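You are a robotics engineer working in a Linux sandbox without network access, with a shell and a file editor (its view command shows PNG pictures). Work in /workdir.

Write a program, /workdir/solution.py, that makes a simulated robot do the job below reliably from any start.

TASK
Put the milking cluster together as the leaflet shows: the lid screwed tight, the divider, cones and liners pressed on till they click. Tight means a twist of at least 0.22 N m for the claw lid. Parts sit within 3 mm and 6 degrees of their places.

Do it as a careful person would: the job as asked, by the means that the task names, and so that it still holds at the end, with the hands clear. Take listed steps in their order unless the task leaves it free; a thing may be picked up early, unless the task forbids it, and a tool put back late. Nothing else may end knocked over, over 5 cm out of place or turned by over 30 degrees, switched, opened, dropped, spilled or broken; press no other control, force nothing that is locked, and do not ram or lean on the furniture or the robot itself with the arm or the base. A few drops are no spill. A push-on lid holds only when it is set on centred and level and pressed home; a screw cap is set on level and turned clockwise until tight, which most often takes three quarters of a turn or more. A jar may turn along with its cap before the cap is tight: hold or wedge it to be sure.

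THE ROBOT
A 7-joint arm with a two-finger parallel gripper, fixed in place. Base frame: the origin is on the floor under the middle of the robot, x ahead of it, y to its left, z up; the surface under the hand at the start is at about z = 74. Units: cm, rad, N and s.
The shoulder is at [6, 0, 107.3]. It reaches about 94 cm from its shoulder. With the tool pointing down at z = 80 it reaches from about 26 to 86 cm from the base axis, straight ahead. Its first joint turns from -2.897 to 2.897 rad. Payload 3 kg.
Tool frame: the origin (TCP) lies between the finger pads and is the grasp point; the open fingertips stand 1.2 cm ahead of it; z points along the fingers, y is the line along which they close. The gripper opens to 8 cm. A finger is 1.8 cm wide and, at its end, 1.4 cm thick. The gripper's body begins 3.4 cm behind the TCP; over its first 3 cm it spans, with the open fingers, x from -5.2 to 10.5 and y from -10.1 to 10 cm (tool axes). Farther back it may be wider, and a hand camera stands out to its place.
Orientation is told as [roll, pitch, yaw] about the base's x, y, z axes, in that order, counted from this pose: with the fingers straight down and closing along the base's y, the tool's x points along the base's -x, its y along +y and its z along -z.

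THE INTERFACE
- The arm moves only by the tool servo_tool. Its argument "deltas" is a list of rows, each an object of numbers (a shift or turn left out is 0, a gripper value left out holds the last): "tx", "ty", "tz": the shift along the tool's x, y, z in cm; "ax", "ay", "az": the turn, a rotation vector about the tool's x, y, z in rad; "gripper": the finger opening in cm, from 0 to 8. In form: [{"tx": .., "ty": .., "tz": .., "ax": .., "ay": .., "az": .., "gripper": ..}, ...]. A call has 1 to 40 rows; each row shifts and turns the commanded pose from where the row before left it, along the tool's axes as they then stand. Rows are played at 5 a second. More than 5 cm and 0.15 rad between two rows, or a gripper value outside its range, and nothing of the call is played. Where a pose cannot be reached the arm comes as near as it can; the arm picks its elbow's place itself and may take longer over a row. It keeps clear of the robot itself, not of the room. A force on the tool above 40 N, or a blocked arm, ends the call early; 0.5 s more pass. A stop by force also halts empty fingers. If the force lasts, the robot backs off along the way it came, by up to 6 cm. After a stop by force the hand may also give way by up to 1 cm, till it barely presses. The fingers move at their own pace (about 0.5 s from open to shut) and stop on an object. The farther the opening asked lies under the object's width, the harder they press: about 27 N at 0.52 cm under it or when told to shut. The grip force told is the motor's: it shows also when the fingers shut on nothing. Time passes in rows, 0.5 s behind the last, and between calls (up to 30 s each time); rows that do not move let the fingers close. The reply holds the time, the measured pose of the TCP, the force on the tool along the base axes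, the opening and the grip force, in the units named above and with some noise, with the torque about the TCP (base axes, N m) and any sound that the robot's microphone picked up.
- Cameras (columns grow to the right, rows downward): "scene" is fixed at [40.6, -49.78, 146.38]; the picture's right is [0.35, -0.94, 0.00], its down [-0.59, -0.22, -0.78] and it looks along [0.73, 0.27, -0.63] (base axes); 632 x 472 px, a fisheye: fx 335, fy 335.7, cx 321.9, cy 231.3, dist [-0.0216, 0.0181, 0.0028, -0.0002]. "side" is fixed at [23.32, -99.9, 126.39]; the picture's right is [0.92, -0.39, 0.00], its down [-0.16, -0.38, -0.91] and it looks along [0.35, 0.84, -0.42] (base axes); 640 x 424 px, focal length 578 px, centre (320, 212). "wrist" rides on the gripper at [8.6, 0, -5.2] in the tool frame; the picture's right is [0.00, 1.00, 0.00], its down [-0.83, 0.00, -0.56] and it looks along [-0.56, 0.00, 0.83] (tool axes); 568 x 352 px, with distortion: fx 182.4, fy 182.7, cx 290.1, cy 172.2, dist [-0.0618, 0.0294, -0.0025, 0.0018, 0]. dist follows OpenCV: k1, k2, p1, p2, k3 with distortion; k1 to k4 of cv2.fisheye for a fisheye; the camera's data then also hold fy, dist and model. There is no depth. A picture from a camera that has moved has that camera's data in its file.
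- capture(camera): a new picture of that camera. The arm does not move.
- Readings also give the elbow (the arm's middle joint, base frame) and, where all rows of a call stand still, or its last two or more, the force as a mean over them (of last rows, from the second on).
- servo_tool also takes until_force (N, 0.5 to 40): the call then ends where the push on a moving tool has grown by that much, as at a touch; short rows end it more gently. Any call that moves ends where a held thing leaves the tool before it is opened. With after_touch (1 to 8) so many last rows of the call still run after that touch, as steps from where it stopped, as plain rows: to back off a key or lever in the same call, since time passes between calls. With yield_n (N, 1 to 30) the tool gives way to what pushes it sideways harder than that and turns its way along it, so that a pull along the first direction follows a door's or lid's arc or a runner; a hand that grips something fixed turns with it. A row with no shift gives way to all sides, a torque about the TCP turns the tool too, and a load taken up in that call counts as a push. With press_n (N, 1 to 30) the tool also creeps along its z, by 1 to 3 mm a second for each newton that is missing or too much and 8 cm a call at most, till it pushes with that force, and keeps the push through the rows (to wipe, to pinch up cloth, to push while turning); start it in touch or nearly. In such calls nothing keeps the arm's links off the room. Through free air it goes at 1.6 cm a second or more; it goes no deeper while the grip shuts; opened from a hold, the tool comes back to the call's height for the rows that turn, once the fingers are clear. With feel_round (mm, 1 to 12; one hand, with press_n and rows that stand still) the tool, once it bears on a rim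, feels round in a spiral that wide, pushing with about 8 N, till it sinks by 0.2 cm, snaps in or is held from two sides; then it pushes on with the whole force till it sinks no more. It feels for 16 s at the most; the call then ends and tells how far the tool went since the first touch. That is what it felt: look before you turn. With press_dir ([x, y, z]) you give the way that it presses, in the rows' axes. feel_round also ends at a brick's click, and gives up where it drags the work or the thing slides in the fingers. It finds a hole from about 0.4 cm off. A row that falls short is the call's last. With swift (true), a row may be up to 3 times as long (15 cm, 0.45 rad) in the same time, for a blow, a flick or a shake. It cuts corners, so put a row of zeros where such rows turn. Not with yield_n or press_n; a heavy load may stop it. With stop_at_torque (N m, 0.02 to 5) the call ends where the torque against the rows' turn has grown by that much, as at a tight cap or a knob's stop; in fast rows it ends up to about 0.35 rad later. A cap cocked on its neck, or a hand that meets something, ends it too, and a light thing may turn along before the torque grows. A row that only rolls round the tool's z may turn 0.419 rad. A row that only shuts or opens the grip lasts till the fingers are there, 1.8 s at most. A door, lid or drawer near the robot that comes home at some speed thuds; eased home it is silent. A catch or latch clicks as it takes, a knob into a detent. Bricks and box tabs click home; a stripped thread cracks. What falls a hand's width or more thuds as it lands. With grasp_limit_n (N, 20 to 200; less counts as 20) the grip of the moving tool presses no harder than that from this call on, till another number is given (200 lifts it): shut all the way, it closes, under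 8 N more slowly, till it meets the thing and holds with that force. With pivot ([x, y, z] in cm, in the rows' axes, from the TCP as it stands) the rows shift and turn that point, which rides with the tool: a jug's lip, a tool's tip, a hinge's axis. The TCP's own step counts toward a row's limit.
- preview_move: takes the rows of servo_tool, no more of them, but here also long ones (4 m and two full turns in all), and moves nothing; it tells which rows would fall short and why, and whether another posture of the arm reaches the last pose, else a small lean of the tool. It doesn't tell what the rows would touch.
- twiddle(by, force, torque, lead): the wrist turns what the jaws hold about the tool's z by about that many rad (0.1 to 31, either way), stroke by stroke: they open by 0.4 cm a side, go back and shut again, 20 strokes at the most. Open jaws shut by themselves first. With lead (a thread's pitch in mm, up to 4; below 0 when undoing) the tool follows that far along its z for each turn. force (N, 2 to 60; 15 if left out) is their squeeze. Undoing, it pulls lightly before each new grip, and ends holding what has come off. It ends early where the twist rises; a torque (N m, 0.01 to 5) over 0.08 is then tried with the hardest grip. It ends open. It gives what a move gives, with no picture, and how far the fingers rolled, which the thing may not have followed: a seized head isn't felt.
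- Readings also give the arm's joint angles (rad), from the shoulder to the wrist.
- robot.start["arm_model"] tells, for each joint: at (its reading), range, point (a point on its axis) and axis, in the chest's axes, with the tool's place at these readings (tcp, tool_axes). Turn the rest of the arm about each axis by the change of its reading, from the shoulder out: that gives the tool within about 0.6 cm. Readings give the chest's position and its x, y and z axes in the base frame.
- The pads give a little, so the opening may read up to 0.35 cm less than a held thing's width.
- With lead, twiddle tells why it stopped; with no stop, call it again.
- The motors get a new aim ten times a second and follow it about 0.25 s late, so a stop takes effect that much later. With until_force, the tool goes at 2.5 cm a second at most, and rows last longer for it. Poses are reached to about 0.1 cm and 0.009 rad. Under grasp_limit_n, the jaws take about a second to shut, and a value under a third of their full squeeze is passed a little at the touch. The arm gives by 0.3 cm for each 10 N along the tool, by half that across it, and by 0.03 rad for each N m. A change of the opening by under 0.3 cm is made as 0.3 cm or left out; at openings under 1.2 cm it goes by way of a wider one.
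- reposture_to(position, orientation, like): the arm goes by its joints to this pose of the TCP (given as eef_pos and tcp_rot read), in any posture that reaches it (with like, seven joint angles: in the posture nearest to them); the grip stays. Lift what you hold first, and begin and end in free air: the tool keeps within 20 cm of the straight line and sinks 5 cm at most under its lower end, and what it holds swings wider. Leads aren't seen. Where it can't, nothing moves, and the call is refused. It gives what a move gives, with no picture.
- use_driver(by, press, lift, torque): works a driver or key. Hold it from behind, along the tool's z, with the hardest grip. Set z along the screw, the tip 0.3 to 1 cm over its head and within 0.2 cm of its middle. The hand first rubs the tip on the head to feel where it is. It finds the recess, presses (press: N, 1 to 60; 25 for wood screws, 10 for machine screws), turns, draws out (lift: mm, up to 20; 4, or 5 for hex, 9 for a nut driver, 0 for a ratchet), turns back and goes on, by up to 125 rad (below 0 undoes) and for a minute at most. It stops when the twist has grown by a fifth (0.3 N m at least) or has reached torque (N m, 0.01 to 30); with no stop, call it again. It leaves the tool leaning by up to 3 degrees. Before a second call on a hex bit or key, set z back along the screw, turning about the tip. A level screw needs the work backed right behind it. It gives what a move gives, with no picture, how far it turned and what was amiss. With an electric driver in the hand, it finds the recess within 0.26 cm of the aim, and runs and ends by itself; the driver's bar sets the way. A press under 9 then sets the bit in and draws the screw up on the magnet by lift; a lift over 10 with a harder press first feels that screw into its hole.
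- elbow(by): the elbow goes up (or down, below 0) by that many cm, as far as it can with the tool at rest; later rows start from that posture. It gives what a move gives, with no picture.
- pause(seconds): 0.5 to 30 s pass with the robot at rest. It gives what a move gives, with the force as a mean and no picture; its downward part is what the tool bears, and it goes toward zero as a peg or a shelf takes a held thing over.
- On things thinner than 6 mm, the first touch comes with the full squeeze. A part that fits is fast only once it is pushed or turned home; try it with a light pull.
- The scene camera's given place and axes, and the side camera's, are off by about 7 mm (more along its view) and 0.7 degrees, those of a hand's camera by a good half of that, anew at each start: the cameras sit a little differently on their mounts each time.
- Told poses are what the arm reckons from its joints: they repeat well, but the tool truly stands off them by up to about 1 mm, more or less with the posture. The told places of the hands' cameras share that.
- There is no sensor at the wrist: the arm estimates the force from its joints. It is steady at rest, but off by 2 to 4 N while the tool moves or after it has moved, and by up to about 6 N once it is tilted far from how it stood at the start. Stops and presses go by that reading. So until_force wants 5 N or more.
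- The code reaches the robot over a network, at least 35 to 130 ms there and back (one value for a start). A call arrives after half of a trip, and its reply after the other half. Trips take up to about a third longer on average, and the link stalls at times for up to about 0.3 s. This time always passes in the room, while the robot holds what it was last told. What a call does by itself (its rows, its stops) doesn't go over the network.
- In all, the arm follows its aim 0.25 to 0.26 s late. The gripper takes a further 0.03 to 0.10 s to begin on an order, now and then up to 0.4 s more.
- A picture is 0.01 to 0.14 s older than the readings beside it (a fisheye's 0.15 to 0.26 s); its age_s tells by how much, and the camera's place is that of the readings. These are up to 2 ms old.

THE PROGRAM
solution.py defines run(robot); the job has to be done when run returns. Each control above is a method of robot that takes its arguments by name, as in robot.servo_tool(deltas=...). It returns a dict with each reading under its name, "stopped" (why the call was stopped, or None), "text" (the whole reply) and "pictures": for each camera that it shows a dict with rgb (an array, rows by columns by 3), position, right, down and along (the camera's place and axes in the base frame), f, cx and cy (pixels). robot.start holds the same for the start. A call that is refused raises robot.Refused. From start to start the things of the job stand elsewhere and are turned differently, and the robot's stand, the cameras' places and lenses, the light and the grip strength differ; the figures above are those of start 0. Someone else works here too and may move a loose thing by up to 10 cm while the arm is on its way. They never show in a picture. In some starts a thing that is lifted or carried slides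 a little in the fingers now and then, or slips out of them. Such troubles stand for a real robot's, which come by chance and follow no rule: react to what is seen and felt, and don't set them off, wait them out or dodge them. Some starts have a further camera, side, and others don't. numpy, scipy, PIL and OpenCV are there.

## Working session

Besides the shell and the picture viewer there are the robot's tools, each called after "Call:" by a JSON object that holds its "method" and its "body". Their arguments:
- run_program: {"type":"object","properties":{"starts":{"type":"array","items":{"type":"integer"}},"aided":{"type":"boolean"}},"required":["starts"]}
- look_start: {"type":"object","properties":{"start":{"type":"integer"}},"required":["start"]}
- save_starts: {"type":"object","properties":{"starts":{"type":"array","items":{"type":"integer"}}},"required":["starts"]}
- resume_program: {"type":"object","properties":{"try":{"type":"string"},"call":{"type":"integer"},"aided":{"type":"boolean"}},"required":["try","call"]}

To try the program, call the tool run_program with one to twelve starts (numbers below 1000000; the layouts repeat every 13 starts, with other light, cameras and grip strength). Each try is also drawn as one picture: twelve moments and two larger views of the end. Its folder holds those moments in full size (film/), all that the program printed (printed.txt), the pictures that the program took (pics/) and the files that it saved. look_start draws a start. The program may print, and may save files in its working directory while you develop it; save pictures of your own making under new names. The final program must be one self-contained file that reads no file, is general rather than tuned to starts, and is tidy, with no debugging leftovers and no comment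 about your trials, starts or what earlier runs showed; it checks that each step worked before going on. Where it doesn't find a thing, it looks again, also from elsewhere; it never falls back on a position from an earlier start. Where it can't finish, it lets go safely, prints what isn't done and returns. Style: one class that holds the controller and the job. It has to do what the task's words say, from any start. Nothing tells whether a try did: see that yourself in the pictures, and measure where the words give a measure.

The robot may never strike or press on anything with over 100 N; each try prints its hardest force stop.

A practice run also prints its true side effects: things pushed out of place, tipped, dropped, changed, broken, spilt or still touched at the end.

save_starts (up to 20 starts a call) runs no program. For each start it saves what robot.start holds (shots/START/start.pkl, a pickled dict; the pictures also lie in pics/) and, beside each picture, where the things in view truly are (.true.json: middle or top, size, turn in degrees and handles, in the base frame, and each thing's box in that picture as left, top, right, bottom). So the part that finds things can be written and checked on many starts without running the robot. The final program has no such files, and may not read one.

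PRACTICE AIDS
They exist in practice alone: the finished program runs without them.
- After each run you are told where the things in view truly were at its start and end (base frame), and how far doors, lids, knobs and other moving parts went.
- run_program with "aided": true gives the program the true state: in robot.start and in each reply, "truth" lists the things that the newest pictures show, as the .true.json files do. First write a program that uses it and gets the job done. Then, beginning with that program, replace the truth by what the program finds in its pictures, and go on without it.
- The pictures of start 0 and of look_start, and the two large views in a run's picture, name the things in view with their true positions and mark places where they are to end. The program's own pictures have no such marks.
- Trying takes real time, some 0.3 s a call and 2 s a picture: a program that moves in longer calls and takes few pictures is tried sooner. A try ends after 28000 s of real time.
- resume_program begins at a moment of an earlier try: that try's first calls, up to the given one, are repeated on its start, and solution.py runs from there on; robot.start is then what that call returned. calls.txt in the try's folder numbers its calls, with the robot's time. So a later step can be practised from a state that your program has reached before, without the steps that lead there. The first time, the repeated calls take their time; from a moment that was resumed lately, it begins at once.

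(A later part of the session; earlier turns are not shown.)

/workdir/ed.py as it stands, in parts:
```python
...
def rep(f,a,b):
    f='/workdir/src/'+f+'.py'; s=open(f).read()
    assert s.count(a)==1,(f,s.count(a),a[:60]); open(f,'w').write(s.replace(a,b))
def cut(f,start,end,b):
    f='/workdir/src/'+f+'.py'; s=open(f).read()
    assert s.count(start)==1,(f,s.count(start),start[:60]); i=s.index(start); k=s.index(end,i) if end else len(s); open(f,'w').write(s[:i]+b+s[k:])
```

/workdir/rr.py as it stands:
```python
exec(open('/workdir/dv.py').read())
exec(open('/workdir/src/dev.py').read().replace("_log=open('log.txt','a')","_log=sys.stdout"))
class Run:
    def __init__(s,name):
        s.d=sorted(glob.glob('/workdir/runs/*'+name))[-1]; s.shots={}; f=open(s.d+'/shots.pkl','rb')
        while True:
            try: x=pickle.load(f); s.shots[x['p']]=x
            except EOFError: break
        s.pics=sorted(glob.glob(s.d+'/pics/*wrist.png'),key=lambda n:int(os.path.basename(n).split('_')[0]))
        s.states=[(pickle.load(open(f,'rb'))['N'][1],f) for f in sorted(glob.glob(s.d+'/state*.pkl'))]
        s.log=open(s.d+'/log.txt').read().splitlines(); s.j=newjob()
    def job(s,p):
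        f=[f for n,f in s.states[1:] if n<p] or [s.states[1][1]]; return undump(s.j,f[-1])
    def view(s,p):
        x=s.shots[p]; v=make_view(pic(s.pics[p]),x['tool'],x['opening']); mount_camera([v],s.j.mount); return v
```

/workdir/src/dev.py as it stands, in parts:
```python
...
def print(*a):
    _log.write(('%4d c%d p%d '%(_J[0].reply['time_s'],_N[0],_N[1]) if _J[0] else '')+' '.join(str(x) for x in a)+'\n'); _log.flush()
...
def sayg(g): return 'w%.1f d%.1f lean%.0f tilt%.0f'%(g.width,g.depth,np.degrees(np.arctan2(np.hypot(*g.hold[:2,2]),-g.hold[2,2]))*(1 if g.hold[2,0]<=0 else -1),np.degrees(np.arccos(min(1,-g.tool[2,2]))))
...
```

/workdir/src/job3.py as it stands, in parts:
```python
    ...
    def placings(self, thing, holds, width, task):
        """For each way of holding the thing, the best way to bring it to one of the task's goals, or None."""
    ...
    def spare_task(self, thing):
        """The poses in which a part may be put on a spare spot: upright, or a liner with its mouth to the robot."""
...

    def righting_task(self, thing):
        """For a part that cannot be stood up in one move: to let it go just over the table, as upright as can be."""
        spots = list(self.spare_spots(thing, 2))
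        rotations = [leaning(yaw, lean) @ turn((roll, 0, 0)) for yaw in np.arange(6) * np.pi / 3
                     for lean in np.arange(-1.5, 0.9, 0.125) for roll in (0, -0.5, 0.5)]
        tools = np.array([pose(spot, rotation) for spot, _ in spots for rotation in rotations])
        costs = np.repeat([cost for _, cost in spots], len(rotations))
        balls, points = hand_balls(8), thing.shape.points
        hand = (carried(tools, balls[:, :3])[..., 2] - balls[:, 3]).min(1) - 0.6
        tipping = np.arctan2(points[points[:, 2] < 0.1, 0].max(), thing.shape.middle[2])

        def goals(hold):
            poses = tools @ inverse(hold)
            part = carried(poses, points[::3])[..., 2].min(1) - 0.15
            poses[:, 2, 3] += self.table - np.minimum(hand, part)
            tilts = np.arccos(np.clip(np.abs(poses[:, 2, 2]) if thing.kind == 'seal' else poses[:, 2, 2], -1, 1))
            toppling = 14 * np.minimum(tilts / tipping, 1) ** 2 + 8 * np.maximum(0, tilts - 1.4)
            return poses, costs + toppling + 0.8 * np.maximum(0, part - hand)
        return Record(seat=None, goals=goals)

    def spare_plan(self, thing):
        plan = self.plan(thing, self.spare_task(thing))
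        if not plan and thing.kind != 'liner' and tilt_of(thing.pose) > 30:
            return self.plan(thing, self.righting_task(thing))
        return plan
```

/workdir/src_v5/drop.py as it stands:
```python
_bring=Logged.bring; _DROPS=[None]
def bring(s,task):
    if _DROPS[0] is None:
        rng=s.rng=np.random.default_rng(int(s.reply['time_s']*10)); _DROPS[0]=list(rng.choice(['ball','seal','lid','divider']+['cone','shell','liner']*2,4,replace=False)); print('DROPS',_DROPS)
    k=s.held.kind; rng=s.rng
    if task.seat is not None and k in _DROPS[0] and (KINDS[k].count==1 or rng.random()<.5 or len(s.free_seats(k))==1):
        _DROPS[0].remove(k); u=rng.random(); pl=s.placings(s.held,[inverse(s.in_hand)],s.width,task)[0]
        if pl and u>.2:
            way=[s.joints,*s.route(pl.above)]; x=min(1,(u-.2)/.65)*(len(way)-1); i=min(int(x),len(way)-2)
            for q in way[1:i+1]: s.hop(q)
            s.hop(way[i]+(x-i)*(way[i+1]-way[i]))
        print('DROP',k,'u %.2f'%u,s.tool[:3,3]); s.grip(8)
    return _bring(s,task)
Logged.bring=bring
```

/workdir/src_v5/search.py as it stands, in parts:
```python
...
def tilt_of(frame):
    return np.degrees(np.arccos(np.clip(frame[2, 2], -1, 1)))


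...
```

```bash
cd /workdir && python - <<'P'
from ed import *
cut('job3','    def spare_plan(self, thing):',None,'''    def spare_plan(self, thing):
        """The best plan to set a part aside. One that has toppled in a tight place may be brought out as it lies."""
        plans = list(filter(None, [self.plan(thing, self.spare_task(thing))]))
        if all(plan.blockers for plan in plans) and thing.kind != 'liner' and tilt_of(thing.pose) > 30:
            for plan in filter(None, [self.plan(thing, self.righting_task(thing))]):
                plan.cost = min(plan.cost, plan.grasp.cost + 5 + 9 * thing.moves) if plans else plan.cost
                plans.append(plan)
        return min(plans, key=self.effort, default=None)
''')
rep('job3',"""            toppling = 14 * np.minimum(tilts / tipping, 1) ** 2 + 8 * np.maximum(0, tilts - 1.4)
""","""            toppling = np.where(tilts < tipping, 14 * (tilts / tipping) ** 2, 14 + np.abs(tilts - 1.4))
            toppling += 7 * np.maximum(0, tilts - 1.4)
""")
P
./build.sh src/dev.py; cat > t1.py <<'P'
exec(open('rr.py').read())
import time
R=Run('041_start118'); j=R.job(192); j.waiting=[]; j.dismissed=[]
sh=[t for t in j.things if t.kind=='shell' and t.seat is None]
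rack=[t for t in j.things if t.kind=='rack'][0]
for s in sh:
    t0=time.time(); p=j.spare_plan(s); print(sayg(p.grasp),p.cost,[b.kind for b in p.blockers],time.time()-t0)
    pl=j.placings(s,[p.grasp.hold],p.grasp.width,p.task)[0]; print(pl.goal[:3,3],tilt_of(pl.goal),pl.cost)
P
python t1.py 2>&1 | cut -c1-400 | tail; grep -h "TROUBLE\|rack \[\|STOP\|plan \|clear" runs/041_start115/log.txt | grep -v track | cut -c1-170 | sed -n 8,60p
```

```text
w4.3 d0.0 lean-88 tilt4 1.9854745858413612 ['rack'] 21.047932147979736
[ 57.62 -32.58  74.15] 0.0 1.615572688415865
 471 c321 p44 plan lid [66.64 12.24 76.48] t10 y-0 e0.81 c0.81 m1.21 seat cost 0.7 w6.0 d0.8 lean0 tilt10 ['shell']
 471 c321 p44 clear shell [ 56.24 -14.4   79.9 ] t0 y27 e0.79 c0.79 m1.11 n59
 471 c321 p44 plan shell [ 56.24 -14.4   79.9 ] t0 y27 e0.79 c0.79 m1.11 n59 spare cost 0.1 w4.3 d0.0 lean0 tilt0 []
 521 c359 p49 plan lid [66.64 12.24 76.48] t10 y-0 e0.81 c0.81 m1.21 seat cost 0.8 w6.0 d0.8 lean0 tilt10 []
 639 c415 p55 plan divider [57.75 34.97 75.1 ] t0 y13 e0.80 c0.83 m1.28 n180 seat cost 0.1 w2.6 d0.7 lean0 tilt0 []
 798 c534 p67 plan cone [56.87 -3.05 76.15] t0 y0 e0.81 c0.67 m1.03 seat cost 0.1 w2.7 d0.4 lean0 tilt0 []
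 867 c589 p71 plan cone [81.35  1.9  76.15] t0 y0 e0.87 c0.70 m1.04 seat cost 0.1 w2.7 d0.4 lean0 tilt0 []
 933 c640 p75 plan cone [58.88 14.2  76.15] t0 y-0 e0.82 c0.72 m1.02 seat cost 0.1 w2.7 d0.4 lean-8 tilt8 []
 964 c663 p77 TROUBLE the cone slipped out [60.71 -0.84 74.  ] p [60.71, -0.84, 89.84] F [0.0, 1.5, -0.4] g 0.0/27.2 the held thing left the tool; the commanded pose is n
1029 c696 p84 plan cone [70.49 39.26 76.15] t0 y0 e0.87 c0.89 m1.23 seat cost 0.2 w2.7 d0.4 lean0 tilt0 []
1105 c751 p88 plan cone [ 73.94 -15.25  76.15] t0 y-9 e0.37 c0.38 m0.49 spare cost 7.5 w3.6 d0.3 lean-40 tilt40 ['rack']
1105 c751 p88 clear rack [ 77.96 -37.5   77.98] t0 y-0 e0.67 c0.67 m0.85
1105 c751 p88 clear shell [ 63.19 -50.47  79.9 ] t0 y98 e0.83 c0.83 m1.13 n41
1105 c751 p88 plan shell [ 63.19 -50.47  79.9 ] t0 y98 e0.83 c0.83 m1.13 n41 spare cost 0.1 w4.3 d0.0 lean0 tilt0 []
1155 c787 p93 plan cone [ 73.94 -15.25  76.15] t0 y-9 e0.37 c0.38 m0.49 spare cost 7.5 w3.6 d0.3 lean-40 tilt40 ['rack']
1155 c787 p93 clear rack [ 77.96 -37.5   77.98] t0 y-0 e0.67 c0.67 m0.85
1155 c787 p93 clear shell [ 63.54 -28.54  79.9 ] t0 y60 e0.76 c0.76 m1.11 n6
1155 c787 p93 plan shell [ 63.54 -28.54  79.9 ] t0 y60 e0.76 c0.76 m1.11 n6 spare cost 0.1 w4.3 d0.0 lean0 tilt0 []
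1208 c822 p98 plan cone [ 73.94 -15.25  76.15] t0 y-9 e0.37 c0.38 m0.49 spare cost 8.2 w3.6 d0.3 lean-40 tilt40 ['rack']
1208 c822 p98 clear rack [ 77.96 -37.5   77.98] t0 y-0 e0.67 c0.67 m0.85
1208 c822 p98 rack [ 77.96 -37.5   74.  ] [ 65.96 -37.49  74.  ]
1279 c862 p103 clear liner [ 62.25 -28.22  76.35] t82 y-138 e0.78 c0.98 m0.87
1279 c862 p103 plan liner [ 62.25 -28.22  76.35] t82 y-138 e0.78 c0.98 m0.87 spare cost 6.4 w3.5 d3.1 lean-80 tilt30 []
1318 c883 p105 TROUBLE the liner slipped out [ 58.33 -29.56  74.  ] p [58.33, -29.56, 85.86] F [0.4, 1.9, -2.2] g 0.0/28.0 stopped in row 6: the held thing left the tool;
1519 c1001 p133 plan cone [65.92 19.9  75.69] t75 y79 e0.83 c0.80 m0.89 spare cost 5.9 w2.7 d0.4 lean24 tilt51 ['liner']
1519 c1001 p133 clear liner [59.73 25.61 76.13] t77 y24 e0.91 c0.97 m1.17
1519 c1001 p133 plan liner [59.73 25.61 76.13] t77 y24 e0.91 c0.97 m1.17 spare cost 3.4 w5.4 d0.7 lean-56 tilt35 []
1575 c1039 p138 plan cone [65.92 19.9  75.69] t75 y79 e0.83 c0.80 m0.89 spare cost 6.2 w2.7 d0.4 lean24 tilt51 []
1632 c1081 p143 plan cone [63.48 27.29 76.15] t0 y-150 e0.78 c0.99 m0.89 seat cost 0.1 w2.7 d0.4 lean-8 tilt8 []
1656 c1099 p145 TROUBLE the cone slipped out [63.64 27.41 74.  ] p [63.64, 27.41, 86.0] F [0.2, 1.7, -1.4] g 0.0/27.8 stopped in row 8: the held thing left the tool; the 
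1690 c1123 p150 plan cone [64.1  43.88 75.69] t75 y46 e0.76 c0.89 m0.89 spare cost 7.3 w2.7 d0.7 lean-64 tilt14 []
1706 c1131 p151 TROUBLE the hand did not get to its place [65.15 45.77 80.14] p [65.39, 46.86, 84.14] F [-0.7, -0.4, 2.7] g 4.71/0.0 stopped in row 2: the force on the to
1728 c1147 p154 plan cone [64.12 43.84 75.69] t75 y47 e0.74 c0.92 m0.89 spare cost 7.4 w2.7 d0.7 lean-64 tilt14 []
1740 c1154 p155 TROUBLE the hand did not get to its place [65.13 45.78 80.14] p [65.28, 46.93, 84.15] F [-1.2, 2.7, 1.6] g 4.71/0.1 stopped in row 2: the force on the too
1774 c1180 p160 plan cone [64.12 43.87 75.69] t75 y46 e0.74 c0.90 m0.88 spare cost 8.1 w2.7 d0.7 lean-64 tilt14 []
1791 c1188 p161 TROUBLE the hand did not get to its place [65.14 45.78 80.14] p [65.32, 46.96, 84.05] F [-0.8, 1.2, -1.8] g 4.71/0.1 stopped in row 2: the force on the to
1825 c1214 p166 plan cone [64.09 43.9  75.69] t75 y46 e0.72 c0.90 m0.88 spare cost 8.5 w2.7 d0.7 lean-64 tilt14 []
1842 c1222 p167 TROUBLE the hand did not get to its place [65.14 45.8  80.13] p [65.32, 47.01, 84.17] F [-1.5, -0.8, 2.2] g 4.71/0.1 stopped in row 2: the force on the to
2046 c1363 p204 TROUBLE a cone is nowhere to be seen [66.96 -8.01 76.8 ] p [63.13, -9.93, 97.62] F [0.7, 2.1, 0.0] g 8.01/0.1   
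2209 c1448 p226 plan cone [64.11 43.89 75.69] t75 y45 e0.73 c0.89 m0.87 spare cost 7.3 w2.7 d0.7 lean-64 tilt14 []
2226 c1456 p227 TROUBLE the hand did not get to its place [65.14 45.8  80.13] p [65.31, 47.04, 84.05] F [-1.2, 2.0, 0.6] g 4.71/0.0 stopped in row 2: the force on the too
2248 c1472 p230 plan cone [64.11 43.86 75.69] t75 y46 e0.76 c0.92 m0.87 spare cost 7.6 w2.7 d0.7 lean-64 tilt15 []
2262 c1479 p231 TROUBLE the hand did not get to its place [65.13 45.81 80.13] p [65.3, 47.04, 84.08] F [-1.7, 1.4, -0.7] g 4.71/0.2 stopped in row 2: the force on the too
2296 c1505 p236 plan cone [64.1  43.89 75.69] t75 y46 e0.77 c0.89 m0.90 spare cost 8.4 w2.7 d0.7 lean-64 tilt14 []
2313 c1513 p237 TROUBLE the hand did not get to its place [65.15 45.78 80.13] p [65.22, 47.14, 84.05] F [-0.7, 2.9, -0.8] g 3.81/0.0 stopped in row 2: the force on the to
2347 c1539 p242 plan cone [64.12 43.9  75.69] t75 y45 e0.74 c0.89 m0.88 spare cost 7.8 w2.7 d0.7 lean-64 tilt11 []
2365 c1547 p243 TROUBLE the hand did not get to its place [65.59 45.32 80.19] p [65.98, 45.48, 81.33] F [-1.3, 0.1, 1.3] g 4.77/0.1 stopped in row 4: the force on the too
2365 c1547 p243 rack [ 66.62 -37.31  74.  ] [ 77.96 -37.5   74.  ]
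```

```bash
cd /workdir && python - <<'P'
from ed import *
cut('job3','            for plan in filter(None, [self.plan(thing, self.righting_task(thing))]):','        return min(plans, key=self.effort, default=None)\n' ,'''            righting = self.righting_task(thing, 4 if plans and not thing.moves else 14)
            plans += filter(None, [self.plan(thing, righting)])
''')
rep('job3',"def righting_task(self, thing):","def righting_task(self, thing, lying_cost=14):")
rep('job3',"""np.where(tilts < tipping, 14 * (tilts / tipping) ** 2, 14 + np.abs(tilts - 1.4))""","""np.where(tilts < tipping, lying_cost * (tilts / tipping) ** 2, lying_cost + np.abs(tilts - 1.4))""")
P
tail -32 src/job3.py | head -30 | tail -14; ./build.sh src/dev.py src/drop.py; python t1.py 2>&1 | cut -c1-400 | tail
```

```text
            poses = tools @ inverse(hold)
            part = carried(poses, points[::3])[..., 2].min(1) - 0.15
            poses[:, 2, 3] += self.table - np.minimum(hand, part)
            tilts = np.arccos(np.clip(np.abs(poses[:, 2, 2]) if thing.kind == 'seal' else poses[:, 2, 2], -1, 1))
            toppling = np.where(tilts < tipping, lying_cost * (tilts / tipping) ** 2, lying_cost + np.abs(tilts - 1.4))
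            toppling += 7 * np.maximum(0, tilts - 1.4)
            return poses, costs + toppling + 0.8 * np.maximum(0, part - hand)
        return Record(seat=None, goals=goals)

    def spare_plan(self, thing):
        """The best plan to set a part aside. One that has toppled in a tight place may be brought out as it lies."""
        plans = list(filter(None, [self.plan(thing, self.spare_task(thing))]))
        if all(plan.blockers for plan in plans) and thing.kind != 'liner' and tilt_of(thing.pose) > 30:
            righting = self.righting_task(thing, 4 if plans and not thing.moves else 14)
w3.7 d0.0 lean88 tilt7 7.354521784741234 [] 15.918951749801636
[ 56.24 -32.58  75.97] 80.8380275608647 4.182201597042778
```

Call:
{"method": "run_program", "body": {"starts": [115,118,120,121,122,123], "aided": true}}

```text
start 115: the program ran to its end; ended at 2431 s after 1693 calls; force stops 0; side effects: none; picture: runs/042_start115/film.png
truly, at the start (base frame, cm): valve ball middle [84.0, 38.1, 75.0], turned -167.0 degrees; claw seal middle [73.7, 30.0, 75.8], turned -90.0 degrees; teat cup shell middle [56.8, -14.2, 79.9], turned 116.0 degrees; teat cup shell middle [57.6, -37.0, 79.9], turned -53.0 degrees; teat cup shell middle [71.5, -62.9, 79.9], turned 177.0 degrees; teat cup shell middle [63.1, -49.9, 79.9], turned -170.0 degrees; claw lid middle [66.7, 12.2, 76.5], turned 51.0 degrees; air divider middle [57.8, 35.0, 75.1], turned -79.0 degrees; amber sight cone middle [81.4, 1.9, 76.1], turned -152.0 degrees; teat cup liner middle [75.2, -7.1, 76.6], turned 37.0 degrees; amber sight cone middle [70.6, 39.3, 76.1], turned -124.0 degrees; teat cup liner middle [53.0, -48.5, 76.1], turned 98.0 degrees; amber sight cone middle [58.9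, 14.2, 76.1], turned -178.0 degrees; teat cup liner middle [76.1, -16.7, 76.3], turned -18.0 degrees; amber sight cone middle [56.9, -3.1, 76.1], turned 75.0 degrees; teat cup liner middle [70.3, -34.1, 76.3], turned 103.0 degrees
truly, at the end (base frame, cm): valve ball middle [67.0, -8.0, 77.2], turned -168.0 degrees; claw seal middle [67.0, -8.0, 78.7], turned -101.0 degrees; teat cup shell middle [72.8, -1.7, 86.4], turned -91.0 degrees; teat cup shell middle [72.9, -14.5, 86.4], turned -90.0 degrees; teat cup shell middle [60.0, -14.5, 86.4], turned -89.0 degrees; teat cup shell middle [60.0, -1.7, 86.4], turned -89.0 degrees; claw lid middle [67.0, -8.0, 80.9], turned -150.0 degrees; air divider middle [67.0, -8.0, 83.0], turned 90.0 degrees; amber sight cone middle [73.4, -14.4, 80.2], turned -148.0 degrees; teat cup liner middle [60.6, -1.7, 90.2], turned -46.0 degrees; amber sight cone middle [60.6, -14.4, 80.2], turned 142.0 degrees; teat cup liner middle [60.6, -14.5, 90.2], turned -122.0 degrees; amber sight cone middle [60.6, -1.6, 80.2], turned 175.0 degrees; teat cup liner middle [73.4, -1.7, 90.2], turned -158.0 degrees; amber sight cone middle [73.4, -1.6, 80.2], turned 45.0 degrees; teat cup liner middle [73.5, -14.5, 90.2], turned -180.0 degrees

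start 118: the program ran to its end; ended at 3860 s after 2035 calls; force stops 0; side effects: none; picture: runs/042_start118/film.png
truly, at the start (base frame, cm): valve ball middle [59.7, 5.9, 75.0], turned -165.0 degrees; claw seal middle [78.0, 30.0, 75.8], turned -90.0 degrees; teat cup shell middle [78.3, -3.0, 79.9], turned 69.0 degrees; teat cup shell middle [46.6, -18.8, 79.9], turned -139.0 degrees; teat cup shell middle [67.5, -27.8, 79.9], turned -62.0 degrees; teat cup shell middle [57.6, -41.8, 79.9], turned 157.0 degrees; claw lid middle [92.0, 21.4, 76.0], turned -101.0 degrees; air divider middle [67.7, -14.0, 75.6], turned -45.0 degrees; amber sight cone middle [47.8, 22.2, 76.1], turned -16.0 degrees; teat cup liner middle [53.4, -3.9, 76.1], turned 93.0 degrees; amber sight cone middle [64.9, 20.9, 76.1], turned 88.0 degrees; teat cup liner middle [54.4, -17.3, 76.3], turned 75.0 degrees; amber sight cone middle [67.8, 12.5, 76.1], turned 119.0 degrees; teat cup liner middle [78.3, -14.3, 76.1], turned 114.0 degrees; amber sight cone middle [57.1, 22.7, 76.1], turned -120.0 degrees; teat cup liner middle [71.7, -55.4, 76.1], turned -165.0 degrees
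truly, at the end (base frame, cm): valve ball middle [67.0, -8.0, 77.2], turned -160.0 degrees; claw seal middle [67.0, -8.1, 78.7], turned -166.0 degrees; teat cup shell middle [56.2, -30.7, 79.9], turned 64.0 degrees; teat cup shell middle [46.6, -18.8, 79.9], turned -139.0 degrees; teat cup shell middle [43.4, 14.3, 75.8], turned -93.0 degrees; teat cup shell middle [57.6, -41.8, 79.9], turned 157.0 degrees; claw lid middle [67.0, -8.0, 80.9], turned 22.0 degrees; air divider middle [77.4, -31.5, 75.5], turned -86.0 degrees; amber sight cone middle [48.0, 22.7, 76.1], turned -14.0 degrees; teat cup liner middle [53.4, -3.9, 76.1], turned 93.0 degrees; amber sight cone middle [64.9, 21.0, 76.1], turned 87.0 degrees; teat cup liner middle [54.4, -17.3, 76.3], turned 75.0 degrees; amber sight cone middle [68.0, 19.5, 75.7], turned -55.0 degrees; teat cup liner middle [47.1, -55.1, 76.1], turned -90.0 degrees; amber sight cone middle [54.6, 25.5, 76.1], turned -173.0 degrees; teat cup liner middle [47.3, -37.5, 76.1], turned 166.0 degrees

start 120: the program ran to its end; ended at 2216 s after 1638 calls; force stops 0; side effects: none; picture: runs/042_start120/film.png
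truly, at the start (base frame, cm): valve ball middle [53.3, 46.2, 75.0], turned -71.0 degrees; claw seal middle [77.7, 39.3, 75.8], turned -92.0 degrees; teat cup shell middle [75.4, -49.7, 79.9], turned 105.0 degrees; teat cup shell middle [54.3, -11.0, 79.9], turned 165.0 degrees; teat cup shell middle [54.3, -26.1, 79.9], turned 85.0 degrees; teat cup shell middle [62.6, -44.2, 79.9], turned -3.0 degrees; claw lid middle [79.1, 20.1, 76.8], turned 15.0 degrees; air divider middle [81.4, 4.1, 75.1], turned 51.0 degrees; amber sight cone middle [60.5, 25.0, 76.1], turned -52.0 degrees; teat cup liner middle [64.7, 23.7, 76.1], turned 153.0 degrees; amber sight cone middle [54.9, 53.4, 76.1], turned 117.0 degrees; teat cup liner middle [79.4, -8.8, 76.1], turned -153.0 degrees; amber sight cone middle [80.4, 11.3, 76.1], turned 79.0 degrees; teat cup liner middle [70.2, -24.6, 76.3], turned -19.0 degrees; amber sight cone middle [67.3, 34.5, 76.1], turned -91.0 degrees; teat cup liner middle [66.8, -34.9, 76.1], turned -169.0 degrees
truly, at the end (base frame, cm): valve ball middle [67.0, 2.0, 77.2], turned -66.0 degrees; claw seal middle [67.0, 1.9, 78.7], turned -75.0 degrees; teat cup shell middle [60.0, -4.4, 86.4], turned -89.0 degrees; teat cup shell middle [72.8, 8.3, 86.4], turned -87.0 degrees; teat cup shell middle [72.8, -4.5, 86.4], turned -87.0 degrees; teat cup shell middle [60.0, 8.4, 86.4], turned -89.0 degrees; claw lid middle [67.0, 2.0, 80.9], turned 161.0 degrees; air divider middle [67.0, 2.0, 83.0], turned 91.0 degrees; amber sight cone middle [73.4, -4.4, 80.2], turned -107.0 degrees; teat cup liner middle [73.4, 8.3, 90.2], turned -137.0 degrees; amber sight cone middle [60.6, -4.4, 80.2], turned 134.0 degrees; teat cup liner middle [60.6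, 8.4, 90.2], turned -87.0 degrees; amber sight cone middle [73.4, 8.4, 80.2], turned 58.0 degrees; teat cup liner middle [73.4, -4.4, 90.2], turned -122.0 degrees; amber sight cone middle [60.6, 8.4, 80.2], turned -148.0 degrees; teat cup liner middle [60.6, -4.4, 90.2], turned -80.0 degrees

start 121: the program ran to its end; ended at 2671 s after 1821 calls; force stops 0; side effects: none; picture: runs/042_start121/film.png
truly, at the start (base frame, cm): valve ball middle [49.0, 22.6, 75.0], turned 124.0 degrees; claw seal middle [78.7, 40.1, 75.8], turned -90.0 degrees; teat cup shell middle [50.6, 4.7, 79.9], turned 50.0 degrees; teat cup shell middle [62.5, -20.6, 79.9], turned 103.0 degrees; teat cup shell middle [57.7, -29.4, 79.9], turned 125.0 degrees; teat cup shell middle [66.9, -39.8, 79.9], turned 75.0 degrees; claw lid middle [74.4, 24.3, 76.8], turned 6.0 degrees; air divider middle [65.4, 26.0, 75.1], turned -43.0 degrees; amber sight cone middle [62.2, 46.9, 76.1], turned -161.0 degrees; teat cup liner middle [78.2, 4.1, 76.1], turned -49.0 degrees; amber sight cone middle [64.8, 34.3, 76.1], turned -106.0 degrees; teat cup liner middle [70.0, -20.1, 76.1], turned 134.0 degrees; amber sight cone middle [57.7, 21.9, 76.1], turned -111.0 degrees; teat cup liner middle [67.3, -13.1, 76.1], turned 148.0 degrees; amber sight cone middle [63.6, 53.4, 76.1], turned -9.0 degrees; teat cup liner middle [85.1, -36.2, 76.3], turned 151.0 degrees
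truly, at the end (base frame, cm): valve ball middle [67.0, 7.0, 77.2], turned 124.0 degrees; claw seal middle [67.0, 7.0, 78.7], turned -78.0 degrees; teat cup shell middle [72.8, 13.5, 86.4], turned -92.0 degrees; teat cup shell middle [72.8, 0.6, 86.4], turned -88.0 degrees; teat cup shell middle [60.0, 13.4, 86.4], turned -90.0 degrees; teat cup shell middle [60.0, 0.6, 86.4], turned -92.0 degrees; claw lid middle [67.0, 7.0, 80.9], turned 101.0 degrees; air divider middle [67.0, 7.0, 83.0], turned -90.0 degrees; amber sight cone middle [60.6, 13.4, 80.2], turned -151.0 degrees; teat cup liner middle [73.4, 0.6, 90.2], turned -82.0 degrees; amber sight cone middle [73.4, 0.6, 80.2], turned -141.0 degrees; teat cup liner middle [73.4, 13.4, 90.2], turned -46.0 degrees; amber sight cone middle [73.4, 13.4, 80.2], turned -148.0 degrees; teat cup liner middle [60.6, 13.5, 90.2], turned -121.0 degrees; amber sight cone middle [60.6, 0.6, 80.2], turned 13.0 degrees; teat cup liner middle [60.6, 0.6, 90.2], turned -75.0 degrees

start 122: the program ran to its end; ended at 2660 s after 1942 calls; force stops 1, the hardest at 40 N; side effects: none; picture: runs/042_start122/film.png
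truly, at the start (base frame, cm): valve ball middle [78.3, 3.6, 75.0], turned -169.0 degrees; claw seal middle [76.8, 31.2, 75.8], turned -85.0 degrees; teat cup shell middle [67.1, -27.2, 79.9], turned 171.0 degrees; teat cup shell middle [43.4, -25.5, 79.9], turned -160.0 degrees; teat cup shell middle [52.3, -11.3, 79.9], turned -124.0 degrees; teat cup shell middle [57.2, -53.3, 79.9], turned -75.0 degrees; claw lid middle [79.9, 11.9, 76.8], turned -116.0 degrees; air divider middle [67.3, 42.1, 75.1], turned 166.0 degrees; amber sight cone middle [53.7, 21.3, 76.1], turned -120.0 degrees; teat cup liner middle [79.3, -11.2, 76.2], turned -42.0 degrees; amber sight cone middle [42.3, -5.7, 76.1], turned 25.0 degrees; teat cup liner middle [83.9, -45.7, 76.1], turned -64.0 degrees; amber sight cone middle [62.7, 10.4, 76.1], turned 32.0 degrees; teat cup liner middle [66.3, -41.9, 76.1], turned -125.0 degrees; amber sight cone middle [67.5, 26.8, 76.1], turned -108.0 degrees; teat cup liner middle [53.2, -42.8, 76.1], turned -126.0 degrees
truly, at the end (base frame, cm): valve ball middle [67.0, -7.9, 77.2], turned 180.0 degrees; claw seal middle [67.1, -8.0, 78.7], turned -110.0 degrees; teat cup shell middle [60.1, -14.4, 86.4], turned -91.0 degrees; teat cup shell middle [72.9, -14.4, 86.4], turned -90.0 degrees; teat cup shell middle [72.9, -1.6, 86.4], turned -92.0 degrees; teat cup shell middle [60.0, -1.6, 86.4], turned -92.0 degrees; claw lid middle [67.0, -8.0, 80.9], turned 19.0 degrees; air divider middle [67.0, -8.0, 83.0], turned 90.0 degrees; amber sight cone middle [60.6, -1.6, 80.2], turned -165.0 degrees; teat cup liner middle [73.4, -14.4, 90.2], turned -143.0 degrees; amber sight cone middle [73.4, -14.4, 80.2], turned -55.0 degrees; teat cup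 liner middle [60.6, -14.4, 90.2], turned -138.0 degrees; amber sight cone middle [73.4, -1.6, 80.2], turned 5.0 degrees; teat cup liner middle [73.4, -1.7, 90.2], turned -81.0 degrees; amber sight cone middle [60.6, -14.4, 80.2], turned -176.0 degrees; teat cup liner middle [60.6, -1.7, 90.2], turned 140.0 degrees

start 123: the program ran to its end; ended at 4344 s after 2859 calls; force stops 0; side effects: none; picture: runs/042_start123/film.png
truly, at the start (base frame, cm): valve ball middle [81.2, 34.8, 75.8], turned 118.0 degrees; claw seal middle [78.0, 45.0, 75.8], turned -90.0 degrees; teat cup shell middle [60.4, -3.8, 79.9], turned -111.0 degrees; teat cup shell middle [65.1, -38.3, 79.9], turned -50.0 degrees; teat cup shell middle [45.0, 0.4, 79.9], turned -37.0 degrees; teat cup shell middle [52.6, -37.3, 79.9], turned -94.0 degrees; claw lid middle [63.5, 50.9, 76.0], turned 142.0 degrees; air divider middle [74.2, 28.9, 75.9], turned 65.0 degrees; amber sight cone middle [77.6, 16.5, 76.1], turned -155.0 degrees; teat cup liner middle [61.8, 9.3, 79.3], turned -6.0 degrees; amber sight cone middle [56.9, 19.1, 76.1], turned 173.0 degrees; teat cup liner middle [77.0, -1.3, 76.1], turned -53.0 degrees; amber sight cone middle [65.1, 21.3, 76.1], turned 37.0 degrees; teat cup liner middle [72.1, -24.7, 76.3], turned -32.0 degrees; amber sight cone middle [55.9, 27.4, 76.1], turned -162.0 degrees; teat cup liner middle [86.0, -36.5, 76.1], turned 74.0 degrees
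truly, at the end (base frame, cm):
```

```bash
cd /workdir; for r in runs/042*; do echo == $r; grep -h "DROP \|TROUBLE\|HEARD\|STOP\|FLIPPED\|Not done\|assembled\|Giving" $r/log.txt | grep -v "HEARD thud" | cut -c1-110 | head -24; done
```

```text
== runs/042_start115
 275 c180 p30 DROP ball u 0.03 [77.35 34.52 83.61]
 276 c181 p30 TROUBLE the ball slipped out [77.35 34.52 74.  ] p [77.35, 34.52, 83.59] F [-1.7, 3.8, -3.1] g 8
 402 c268 p41 DROP seal u 0.04 [76.36 30.   84.58]
 404 c269 p41 TROUBLE the seal slipped out [76.36 30.01 74.  ] p [76.36, 30.01, 84.55] F [0.0, 2.7, -3.8] g 7.
 648 c450 p62 DROP lid u 0.25 [67.28 10.91 85.99]
 649 c451 p62 TROUBLE the lid slipped out [67.3  10.91 74.  ] p [67.3, 10.91, 85.97] F [-0.4, 2.7, -1.7] g 7.9
 833 c553 p75 DROP divider u 0.30 [61.06 30.82 87.52]
 834 c554 p75 TROUBLE the divider slipped out [61.05 30.73 74.  ] p [61.05, 30.73, 87.53] F [-0.4, 1.5, -2.0] 
1316 c903 p107 TROUBLE the shell slipped out [ 63.79 -28.42  74.  ] p [63.79, -28.42, 92.28] F [0.6, 1.9, -0.9
2430 c1693 p194 The cluster is assembled.
== runs/042_start118
 469 c348 p48 DROP lid u 0.78 [66.93 -6.18 89.4 ]
 471 c349 p48 TROUBLE the lid slipped out [66.89 -6.1  74.  ] p [66.89, -6.1, 89.36] F [1.4, 1.4, -1.8] g 7.98
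 889 c595 p92 DROP divider u 0.62 [ 67.46 -10.13  89.6 ]
 890 c596 p92 TROUBLE the divider slipped out [ 67.47 -10.13  74.  ] p [67.47, -10.13, 89.61] F [0.1, -0.9, -0
1197 c735 p121 TROUBLE the shell slipped out [55.56 13.42 74.  ] p [55.56, 13.42, 86.25] F [-1.1, 0.7, -0.8] g
1955 c1108 p199 TROUBLE no divider can be taken [ 77.5  -28.49  75.55] p [76.14, -28.99, 87.08] F [-0.1, 1.4, 
1993 c1131 p204 TROUBLE no divider can be taken [ 77.52 -28.48  75.55] p [76.21, -29.0, 87.09] F [0.3, 0.2, -3
2262 c1279 p243 TROUBLE a divider is nowhere to be seen [66.94 -8.02 76.8 ] p [60.71, -8.48, 85.91] F [-0.3, -
2530 c1384 p269 TROUBLE no divider can be taken [ 77.5  -28.47  75.55] p [75.98, -29.03, 87.06] F [1.9, 0.9, -
2568 c1407 p274 TROUBLE no divider can be taken [ 77.5  -28.49  75.55] p [76.54, -29.2, 86.72] F [-0.5, 0.8, -
2880 c1565 p315 TROUBLE a divider is nowhere to be seen [66.94 -8.02 76.8 ] p [60.81, -8.52, 85.91] F [-0.2, 0
3147 c1670 p341 TROUBLE no divider can be taken [ 77.51 -28.49  75.55] p [76.01, -29.02, 87.12] F [-0.9, -2.2,
3186 c1693 p346 TROUBLE no divider can be taken [ 77.5  -28.49  75.55] p [76.13, -28.98, 87.11] F [0.4, -0.6, 
3472 c1851 p387 TROUBLE a divider is nowhere to be seen [66.94 -8.02 76.8 ] p [62.22, -6.83, 88.04] F [0.5, 0.
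3700 c1955 p413 TROUBLE no divider can be taken [ 77.51 -28.49  75.55] p [76.07, -29.0, 87.1] F [-0.2, 0.9, -2
3700 c1955 p413 Giving up: no divider can be taken.
3859 c2035 p423 Not done: 1 divider, 4 cone, 4 shell, 4 liner not properly in place.
== runs/042_start120
 193 c124 p25 DROP ball u 0.18 [53.42 46.19 83.28]
 195 c125 p25 TROUBLE the ball slipped out [53.42 46.2  74.  ] p [53.42, 46.2, 83.29] F [0.4, 1.4, 1.3] g 7.99
 321 c220 p36 DROP seal u 0.47 [76.94 24.63 92.68]
 322 c221 p36 TROUBLE the seal slipped out [76.94 24.64 74.  ] p [76.94, 24.64, 92.67] F [-0.8, 0.9, 2.1] g 7.
 504 c356 p52 DROP lid u 0.36 [78.95 16.84 90.21]
 505 c357 p52 TROUBLE the lid slipped out [78.98 16.83 74.  ] p [78.98, 16.83, 90.24] F [0.9, 0.5, 0.1] g 7.96
 981 c707 p86 TROUBLE the cone slipped out [60.06 46.99 74.  ] p [60.06, 46.99, 89.38] F [-0.5, 0.7, 1.8] g 0.
1585 c1153 p138 DROP shell u 0.87 [60.55  8.42 98.78]
1586 c1154 p138 TROUBLE the shell slipped out [60.56  8.41 74.  ] p [60.56, 8.41, 98.78] F [0.8, -0.2, 1.4] g 
2216 c1638 p194 The cluster is assembled.
== runs/042_start121
 388 c274 p38 DROP lid u 0.68 [70.13 10.37 92.24]
 389 c275 p38 TROUBLE the lid slipped out [70.13 10.37 74.  ] p [70.13, 10.37, 92.25] F [2.2, 1.2, -1.0] g 8.0
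 578 c375 p51 DROP divider u 0.09 [65.45 25.89 84.36]
 579 c376 p51 TROUBLE the divider slipped out [65.45 25.89 74.  ] p [65.45, 25.89, 84.35] F [0.6, 0.5, 0.7] g 
 979 c663 p79 DROP cone u 0.25 [65.34 50.44 87.86]
 980 c664 p79 TROUBLE the cone slipped out [65.3  50.52 74.  ] p [65.3, 50.52, 87.86] F [1.3, -0.7, -0.8] g 8.
1741 c1175 p134 DROP liner u 0.21 [ 67.61 -22.06  85.56]
1742 c1176 p134 TROUBLE the liner slipped out [ 67.64 -22.05  74.  ] p [67.64, -22.05, 85.5] F [3.2, 0.9, -2.3
2670 c1821 p213 The cluster is assembled.
== runs/042_start122
 192 c129 p25 DROP ball u 0.96 [67.11 -8.15 88.91]
 194 c130 p25 TROUBLE the ball slipped out [67.1  -8.12 74.  ] p [67.1, -8.12, 88.86] F [0.5, -1.2, 0.6] g 8.0
 710 c513 p80 DROP lid u 0.26 [79.98 10.41 86.65]
 711 c514 p80 TROUBLE the lid slipped out [79.99 10.4  74.  ] p [79.99, 10.4, 86.67] F [0.8, 1.0, -0.1] g 7.96
 788 c573 p88   STOP servo_tool  at 40 N  [67.11, -8.05, 81.47] ['install', 'carry_out', 'mount_part', 'push']
 894 c619 p93 DROP divider u 0.67 [71.78  1.58 95.53]
 895 c620 p93 TROUBLE the divider slipped out [71.78  1.57 74.  ] p [71.78, 1.57, 95.55] F [-0.1, 0.3, 2.3] g 
1968 c1435 p178 DROP liner u 0.59 [ 70.47 -20.64 100.76]
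1969 c1436 p178 TROUBLE the liner slipped out [ 70.47 -20.66  74.  ] p [70.47, -20.66, 100.75] F [-1.1, -2.1, 
2660 c1942 p238 The cluster is assembled.
== runs/042_start123
 306 c201 p35 DROP ball u 0.46 [77.25 23.7  92.46]
 307 c202 p35 TROUBLE the ball slipped out [77.27 23.69 74.  ] p [77.27, 23.69, 92.48] F [0.7, -1.2, 0.8] g 8.
 736 c492 p69 DROP divider u 0.89 [67.02  6.96 92.27]
 738 c493 p69 TROUBLE the divider slipped out [67.02  6.97 74.  ] p [67.02, 6.97, 92.26] F [0.2, -2.1, 0.2] g 
1130 c796 p99 DROP shell u 0.21 [46.1   1.08 92.66]
1131 c797 p99 TROUBLE the shell slipped out [46.1   1.07 74.  ] p [46.1, 1.07, 92.66] F [1.9, -1.1, 1.8] g 8.0
2019 c1364 p178 DROP liner u 0.66 [ 71.49   2.49 108.39]
2020 c1365 p178 TROUBLE the liner slipped out [71.49  2.48 74.  ] p [71.49, 2.48, 108.39] F [0.5, -3.4, 0.3] g
2559 c1748 p226 TROUBLE the liner is not where it was [58.31 31.42 76.13] p [50.5, 29.79, 84.12] F [2.6, -1.2,
2770 c1903 p248 TROUBLE no liner can be taken [64.95 13.95 79.3 ] p [60.5, 13.36, 104.87] F [-0.3, -3.2, 0.2] 
2821 c1942 p256 TROUBLE no liner can be taken [64.97 13.95 79.3 ] p [56.78, -2.11, 94.03] F [1.0, -1.7, -1.2] 
3177 c2149 p304 TROUBLE a liner is nowhere to be seen [66.97  6.98 76.8 ] p [56.7, -2.12, 93.95] F [1.4, -1.2,
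3258 c2206 p315 TROUBLE no liner can be taken [64.94 13.96 79.3 ] p [60.67, -2.13, 97.79] F [-0.1, -2.1, 0.2] 
3327 c2260 p326 TROUBLE no liner can be taken [64.95 13.95 79.3 ] p [60.73, -2.08, 97.78] F [-0.5, -1.8, -0.5]
3688 c2468 p374 TROUBLE a liner is nowhere to be seen [66.97  6.98 76.8 ] p [56.71, -2.13, 93.93] F [3.5, -0.8
3768 c2525 p385 TROUBLE no liner can be taken [64.94 13.95 79.3 ] p [60.73, -2.11, 97.82] F [0.6, -2.3, 0.1] g
3818 c2563 p393 TROUBLE no liner can be taken [64.93 13.95 79.3 ] p [56.7, -2.14, 94.0] F [-0.9, -1.5, -0.5] g
4189 c2762 p441 TROUBLE a liner is nowhere to be seen [66.97  6.98 76.8 ] p [56.63, -2.18, 93.91] F [0.5, -2.4
4273 c2819 p452 TROUBLE no liner can be taken [64.94 13.95 79.3 ] p [60.64, -2.08, 97.8] F [0.7, -1.5, -0.5] g
4273 c2819 p452 Giving up: no liner can be taken.
4344 c2859 p457 Not done: 1 liner not properly in place.
```

```bash
cd /workdir && awk '$1>=889 && $1<=2000' runs/042_start118/log.txt | grep -v "shut \|push \|hold \|lifted\|gripped\|track\|on seat" | cut -c1-165 | head -70
```

```text
 889 c595 p92 DROP divider u 0.62 [ 67.46 -10.13  89.6 ]
 890 c596 p92 TROUBLE the divider slipped out [ 67.47 -10.13  74.  ] p [67.47, -10.13, 89.61] F [0.1, -0.9, -0.5] g 7.98/0.1   
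 908 c611 p95   found divider [63.65 -5.93 76.08] t109 y-89 e0.45 c0.97 m0.76 n32
 950 c621 p97   confirm divider [63.84 -5.71 75.55] t0 y-14 e0.39 c0.96 m0.47 n-5 | true-est [ 13.46 -25.89  -0.05] tilt 180 yaw -86 [(109, 0.31), (0, 0.47), (180, 0
 950 c621 p97   found divider [ 71.32 -13.53  75.93] t109 y-15 e0.45 c0.73 m0.72 n46
 990 c631 p99   confirm divider [ 71.85 -13.69  75.1 ] t0 y29 e0.33 c0.82 m0.38 n-14 | true-est [  5.45 -17.91   0.4 ] tilt 180 yaw -86 [(109, 0.31), (0, 0.38), (180
1088 c692 p116   found divider [ 77.24 -31.64  75.55] t180 y4 e0.84 c0.93 m1.17 n190
1129 c702 p118   confirm divider [ 77.3  -31.54  75.55] t180 y-148 e0.78 c0.88 m1.10 n60 | true-est [ 0.   -0.06 -0.05] tilt 180 yaw -86 [(180, 1.1), (0, 0.95), (180
1129 c702 p118 clear divider [ 77.3  -31.54  75.55] t180 y-148 e0.78 c0.88 m1.10 n60
1129 c702 p118 plan divider [ 77.3  -31.54  75.55] t180 y-148 e0.78 c0.88 m1.10 n60 spare cost 21.7 w2.6 d0.7 lean-176 tilt4 ['rack']
1129 c702 p118 clear rack [ 78.62 -37.02  77.98] t0 y-1 e0.69 c0.69 m0.83
1129 c702 p118 clear shell [ 67.99 -27.48  79.9 ] t0 y-153 e0.84 c0.84 m1.11 n50
1129 c702 p118 plan shell [ 67.99 -27.48  79.9 ] t0 y-153 e0.84 c0.84 m1.11 n50 spare cost 0.2 w4.3 d0.0 lean-8 tilt8 []
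1197 c735 p121 TROUBLE the shell slipped out [55.56 13.42 74.  ] p [55.56, 13.42, 86.25] F [-1.1, 0.7, -0.8] g 0.0/29.7 stopped in row 4: the held thing left the too
1213 c749 p124   found shell [43.34 14.72 76.14] t90 y-141 e0.70 c0.70 m0.96 n14
1238 c759 p126   confirm shell [43.46 14.71 75.97] t91 y-140 e0.74 c0.74 m0.75 n3 | true-est [-0.05 -0.03  0.23] tilt 90 yaw -93 [(91, 0.75), (0, 0.23), (90, 0.74), 
1238 c759 p126 clear divider [ 77.3  -31.54  75.55] t180 y-148 e0.78 c0.88 m1.10 n60
1238 c759 p126 plan divider [ 77.3  -31.54  75.55] t180 y-148 e0.78 c0.88 m1.10 n60 spare cost 20.1 w2.6 d0.7 lean-160 tilt20 ['rack']
1238 c759 p126 clear rack [ 78.62 -37.02  77.98] t0 y-1 e0.69 c0.69 m0.83
1238 c759 p126 rack [ 78.62 -37.02  74.  ] [ 66.62 -34.02  74.  ]
1288 c772 p126   slid p [66.86, -26.32, 82.35] F [3.0, 4.8, -4.0] g 7.22/38.5  
1310 c789 p129   forget divider [ 77.3  -31.54  75.1 ] t180 y-148 e0.00 c0.00 m1.10 n60
1399 c852 p146   found divider [ 44.09 -52.97  75.38] t35 y-130 e0.88 c0.97 m0.86 n11
1399 c852 p146   confirm divider [ 44.09 -52.97  75.38] t35 y-130 e0.88 c0.97 m0.00 n11 | true-est [21.61 24.27  0.12] tilt 180 yaw -79 []
1399 c852 p146   found divider [52.66 -7.54 75.77] t39 y-3 e0.60 c0.92 m0.74 n10
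1399 c852 p146   confirm divider [52.66 -7.54 75.77] t39 y-3 e0.60 c0.92 m0.00 n10 | true-est [ 13.04 -21.16  -0.27] tilt 180 yaw -79 []
1399 c852 p146   found divider [63.9  -6.19 76.03] t27 y-15 e0.36 c0.78 m0.58 n44
1441 c862 p148   confirm divider [64.55 -6.15 75.55] t0 y-9 e0.29 c0.94 m0.41 n10 | true-est [  1.15 -22.55  -0.05] tilt 180 yaw -79 [(20, 0.29), (0, 0.41), (180, 0.
1517 c924 p165   found divider [ 65.62 -28.77  75.55] t180 y5 e0.83 c0.87 m1.15 n113
1554 c932 p167   confirm divider [ 65.68 -28.7   75.55] t180 y159 e0.80 c0.94 m1.14 n70 | true-est [ 0.02  0.   -0.05] tilt 180 yaw -79 [(180, 1.13), (0, 0.97), (180
1554 c932 p167 clear divider [ 65.68 -28.7   75.55] t180 y159 e0.80 c0.94 m1.14 n70
1554 c932 p167 plan divider [ 65.68 -28.7   75.55] t180 y159 e0.80 c0.94 m1.14 n70 spare cost 22.4 w2.6 d0.7 lean152 tilt28 ['rack']
1554 c932 p167 clear rack [ 67.72 -34.02  77.98] t0 y7 e0.72 c0.72 m0.83
1554 c932 p167 rack [ 67.72 -34.02  74.  ] [ 78.62 -34.02  74.  ]
1602 c946 p167   slid p [78.58, -36.47, 82.47] F [-3.2, 1.3, -7.8] g 7.06/39.2  
1624 c962 p170   forget divider [ 67.14 -28.89  75.1 ] t180 y60 e0.04 c0.00 m1.14 n70
1624 c962 p170   found divider [ 76.91 -28.4   75.55] t180 y4 e0.81 c0.92 m1.08 n87
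1654 c971 p172   confirm divider [ 76.9  -28.36  75.55] t180 y168 e0.78 c0.85 m1.08 n59 | true-est [ 0.   -0.04 -0.05] tilt 180 yaw -84 [(180, 1.08), (0, 0.91), (180
1654 c971 p172 clear divider [ 76.9  -28.36  75.55] t180 y168 e0.78 c0.85 m1.08 n59
1654 c971 p172 plan divider [ 76.9  -28.36  75.55] t180 y168 e0.78 c0.85 m1.08 n59 spare cost 19.9 w2.6 d0.7 lean-160 tilt20 ['rack']
1654 c971 p172 clear rack [ 78.43 -33.83  77.98] t0 y1 e0.67 c0.67 m0.83
1654 c971 p172 rack [ 78.43 -33.83  74.  ] [ 69.62 -34.02  74.  ]
1700 c982 p172   slid p [69.67, -34.06, 82.01] F [1.7, 1.0, -15.5] g 6.99/38.7  
1721 c999 p175   forget divider [ 75.76 -28.53  75.1 ] t180 y90 e0.06 c0.00 m1.08 n59
1816 c1061 p192   found divider [ 44.81 -52.66  75.1 ] t180 y124 e0.62 c0.94 m0.75 n14
1816 c1061 p192   confirm divider [ 44.81 -52.66  75.1 ] t180 y124 e0.62 c0.94 m0.00 n14 | true-est [23.59 24.06  0.4 ] tilt 180 yaw -86 []
1816 c1061 p192   found divider [ 68.43 -28.63  75.55] t0 y10 e0.80 c0.93 m1.04 n84
1856 c1070 p194   confirm divider [ 68.35 -28.55  75.55] t180 y-7 e0.72 c0.87 m1.05 n55 | true-est [ 0.05 -0.05 -0.05] tilt 180 yaw -86 [(0, 0.88), (0, 0.91), (180, 
1856 c1070 p194 clear divider [ 68.35 -28.55  75.55] t180 y-7 e0.72 c0.87 m1.05 n55
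1856 c1070 p194 plan divider [ 68.35 -28.55  75.55] t180 y-7 e0.72 c0.87 m1.05 n55 spare cost 20.4 w2.6 d0.7 lean-160 tilt20 ['rack']
1856 c1070 p194 clear rack [ 69.67 -34.11  77.98] t0 y-1 e0.74 c0.74 m0.83
1856 c1070 p194 rack [ 69.67 -34.11  74.  ] [ 78.62 -34.02  74.  ]
1903 c1083 p194   slid p [78.76, -34.04, 82.08] F [0.4, 0.5, -15.2] g 6.99/38.8  
1924 c1099 p197   forget divider [ 68.58 -28.97  75.1 ] t180 y-8 e0.09 c0.00 m1.05 n55
1924 c1099 p197   found divider [ 77.55 -28.53  75.55] t180 y2 e0.88 c0.91 m1.12 n81
1955 c1108 p199   confirm divider [ 77.5  -28.49  75.55] t180 y174 e0.73 c0.86 m1.06 n59 | true-est [ 0.   -0.01 -0.05] tilt 180 yaw -86 [(180, 1.06), (0, 0.88), (18
1955 c1108 p199 TROUBLE no divider can be taken [ 77.5  -28.49  75.55] p [76.14, -28.99, 87.08] F [-0.1, 1.4, -2.0] g 7.98/0.1   
1993 c1131 p204   confirm divider [ 77.52 -28.48  75.55] t180 y90 e0.85 c0.88 m1.13 n59 | true-est [-0.02 -0.02 -0.05] tilt 180 yaw -86 [(180, 1.12), (0, 0.95), (180
1993 c1131 p204 TROUBLE no divider can be taken [ 77.52 -28.48  75.55] p [76.21, -29.0, 87.09] F [0.3, 0.2, -3.2] g 7.98/0.2   
```

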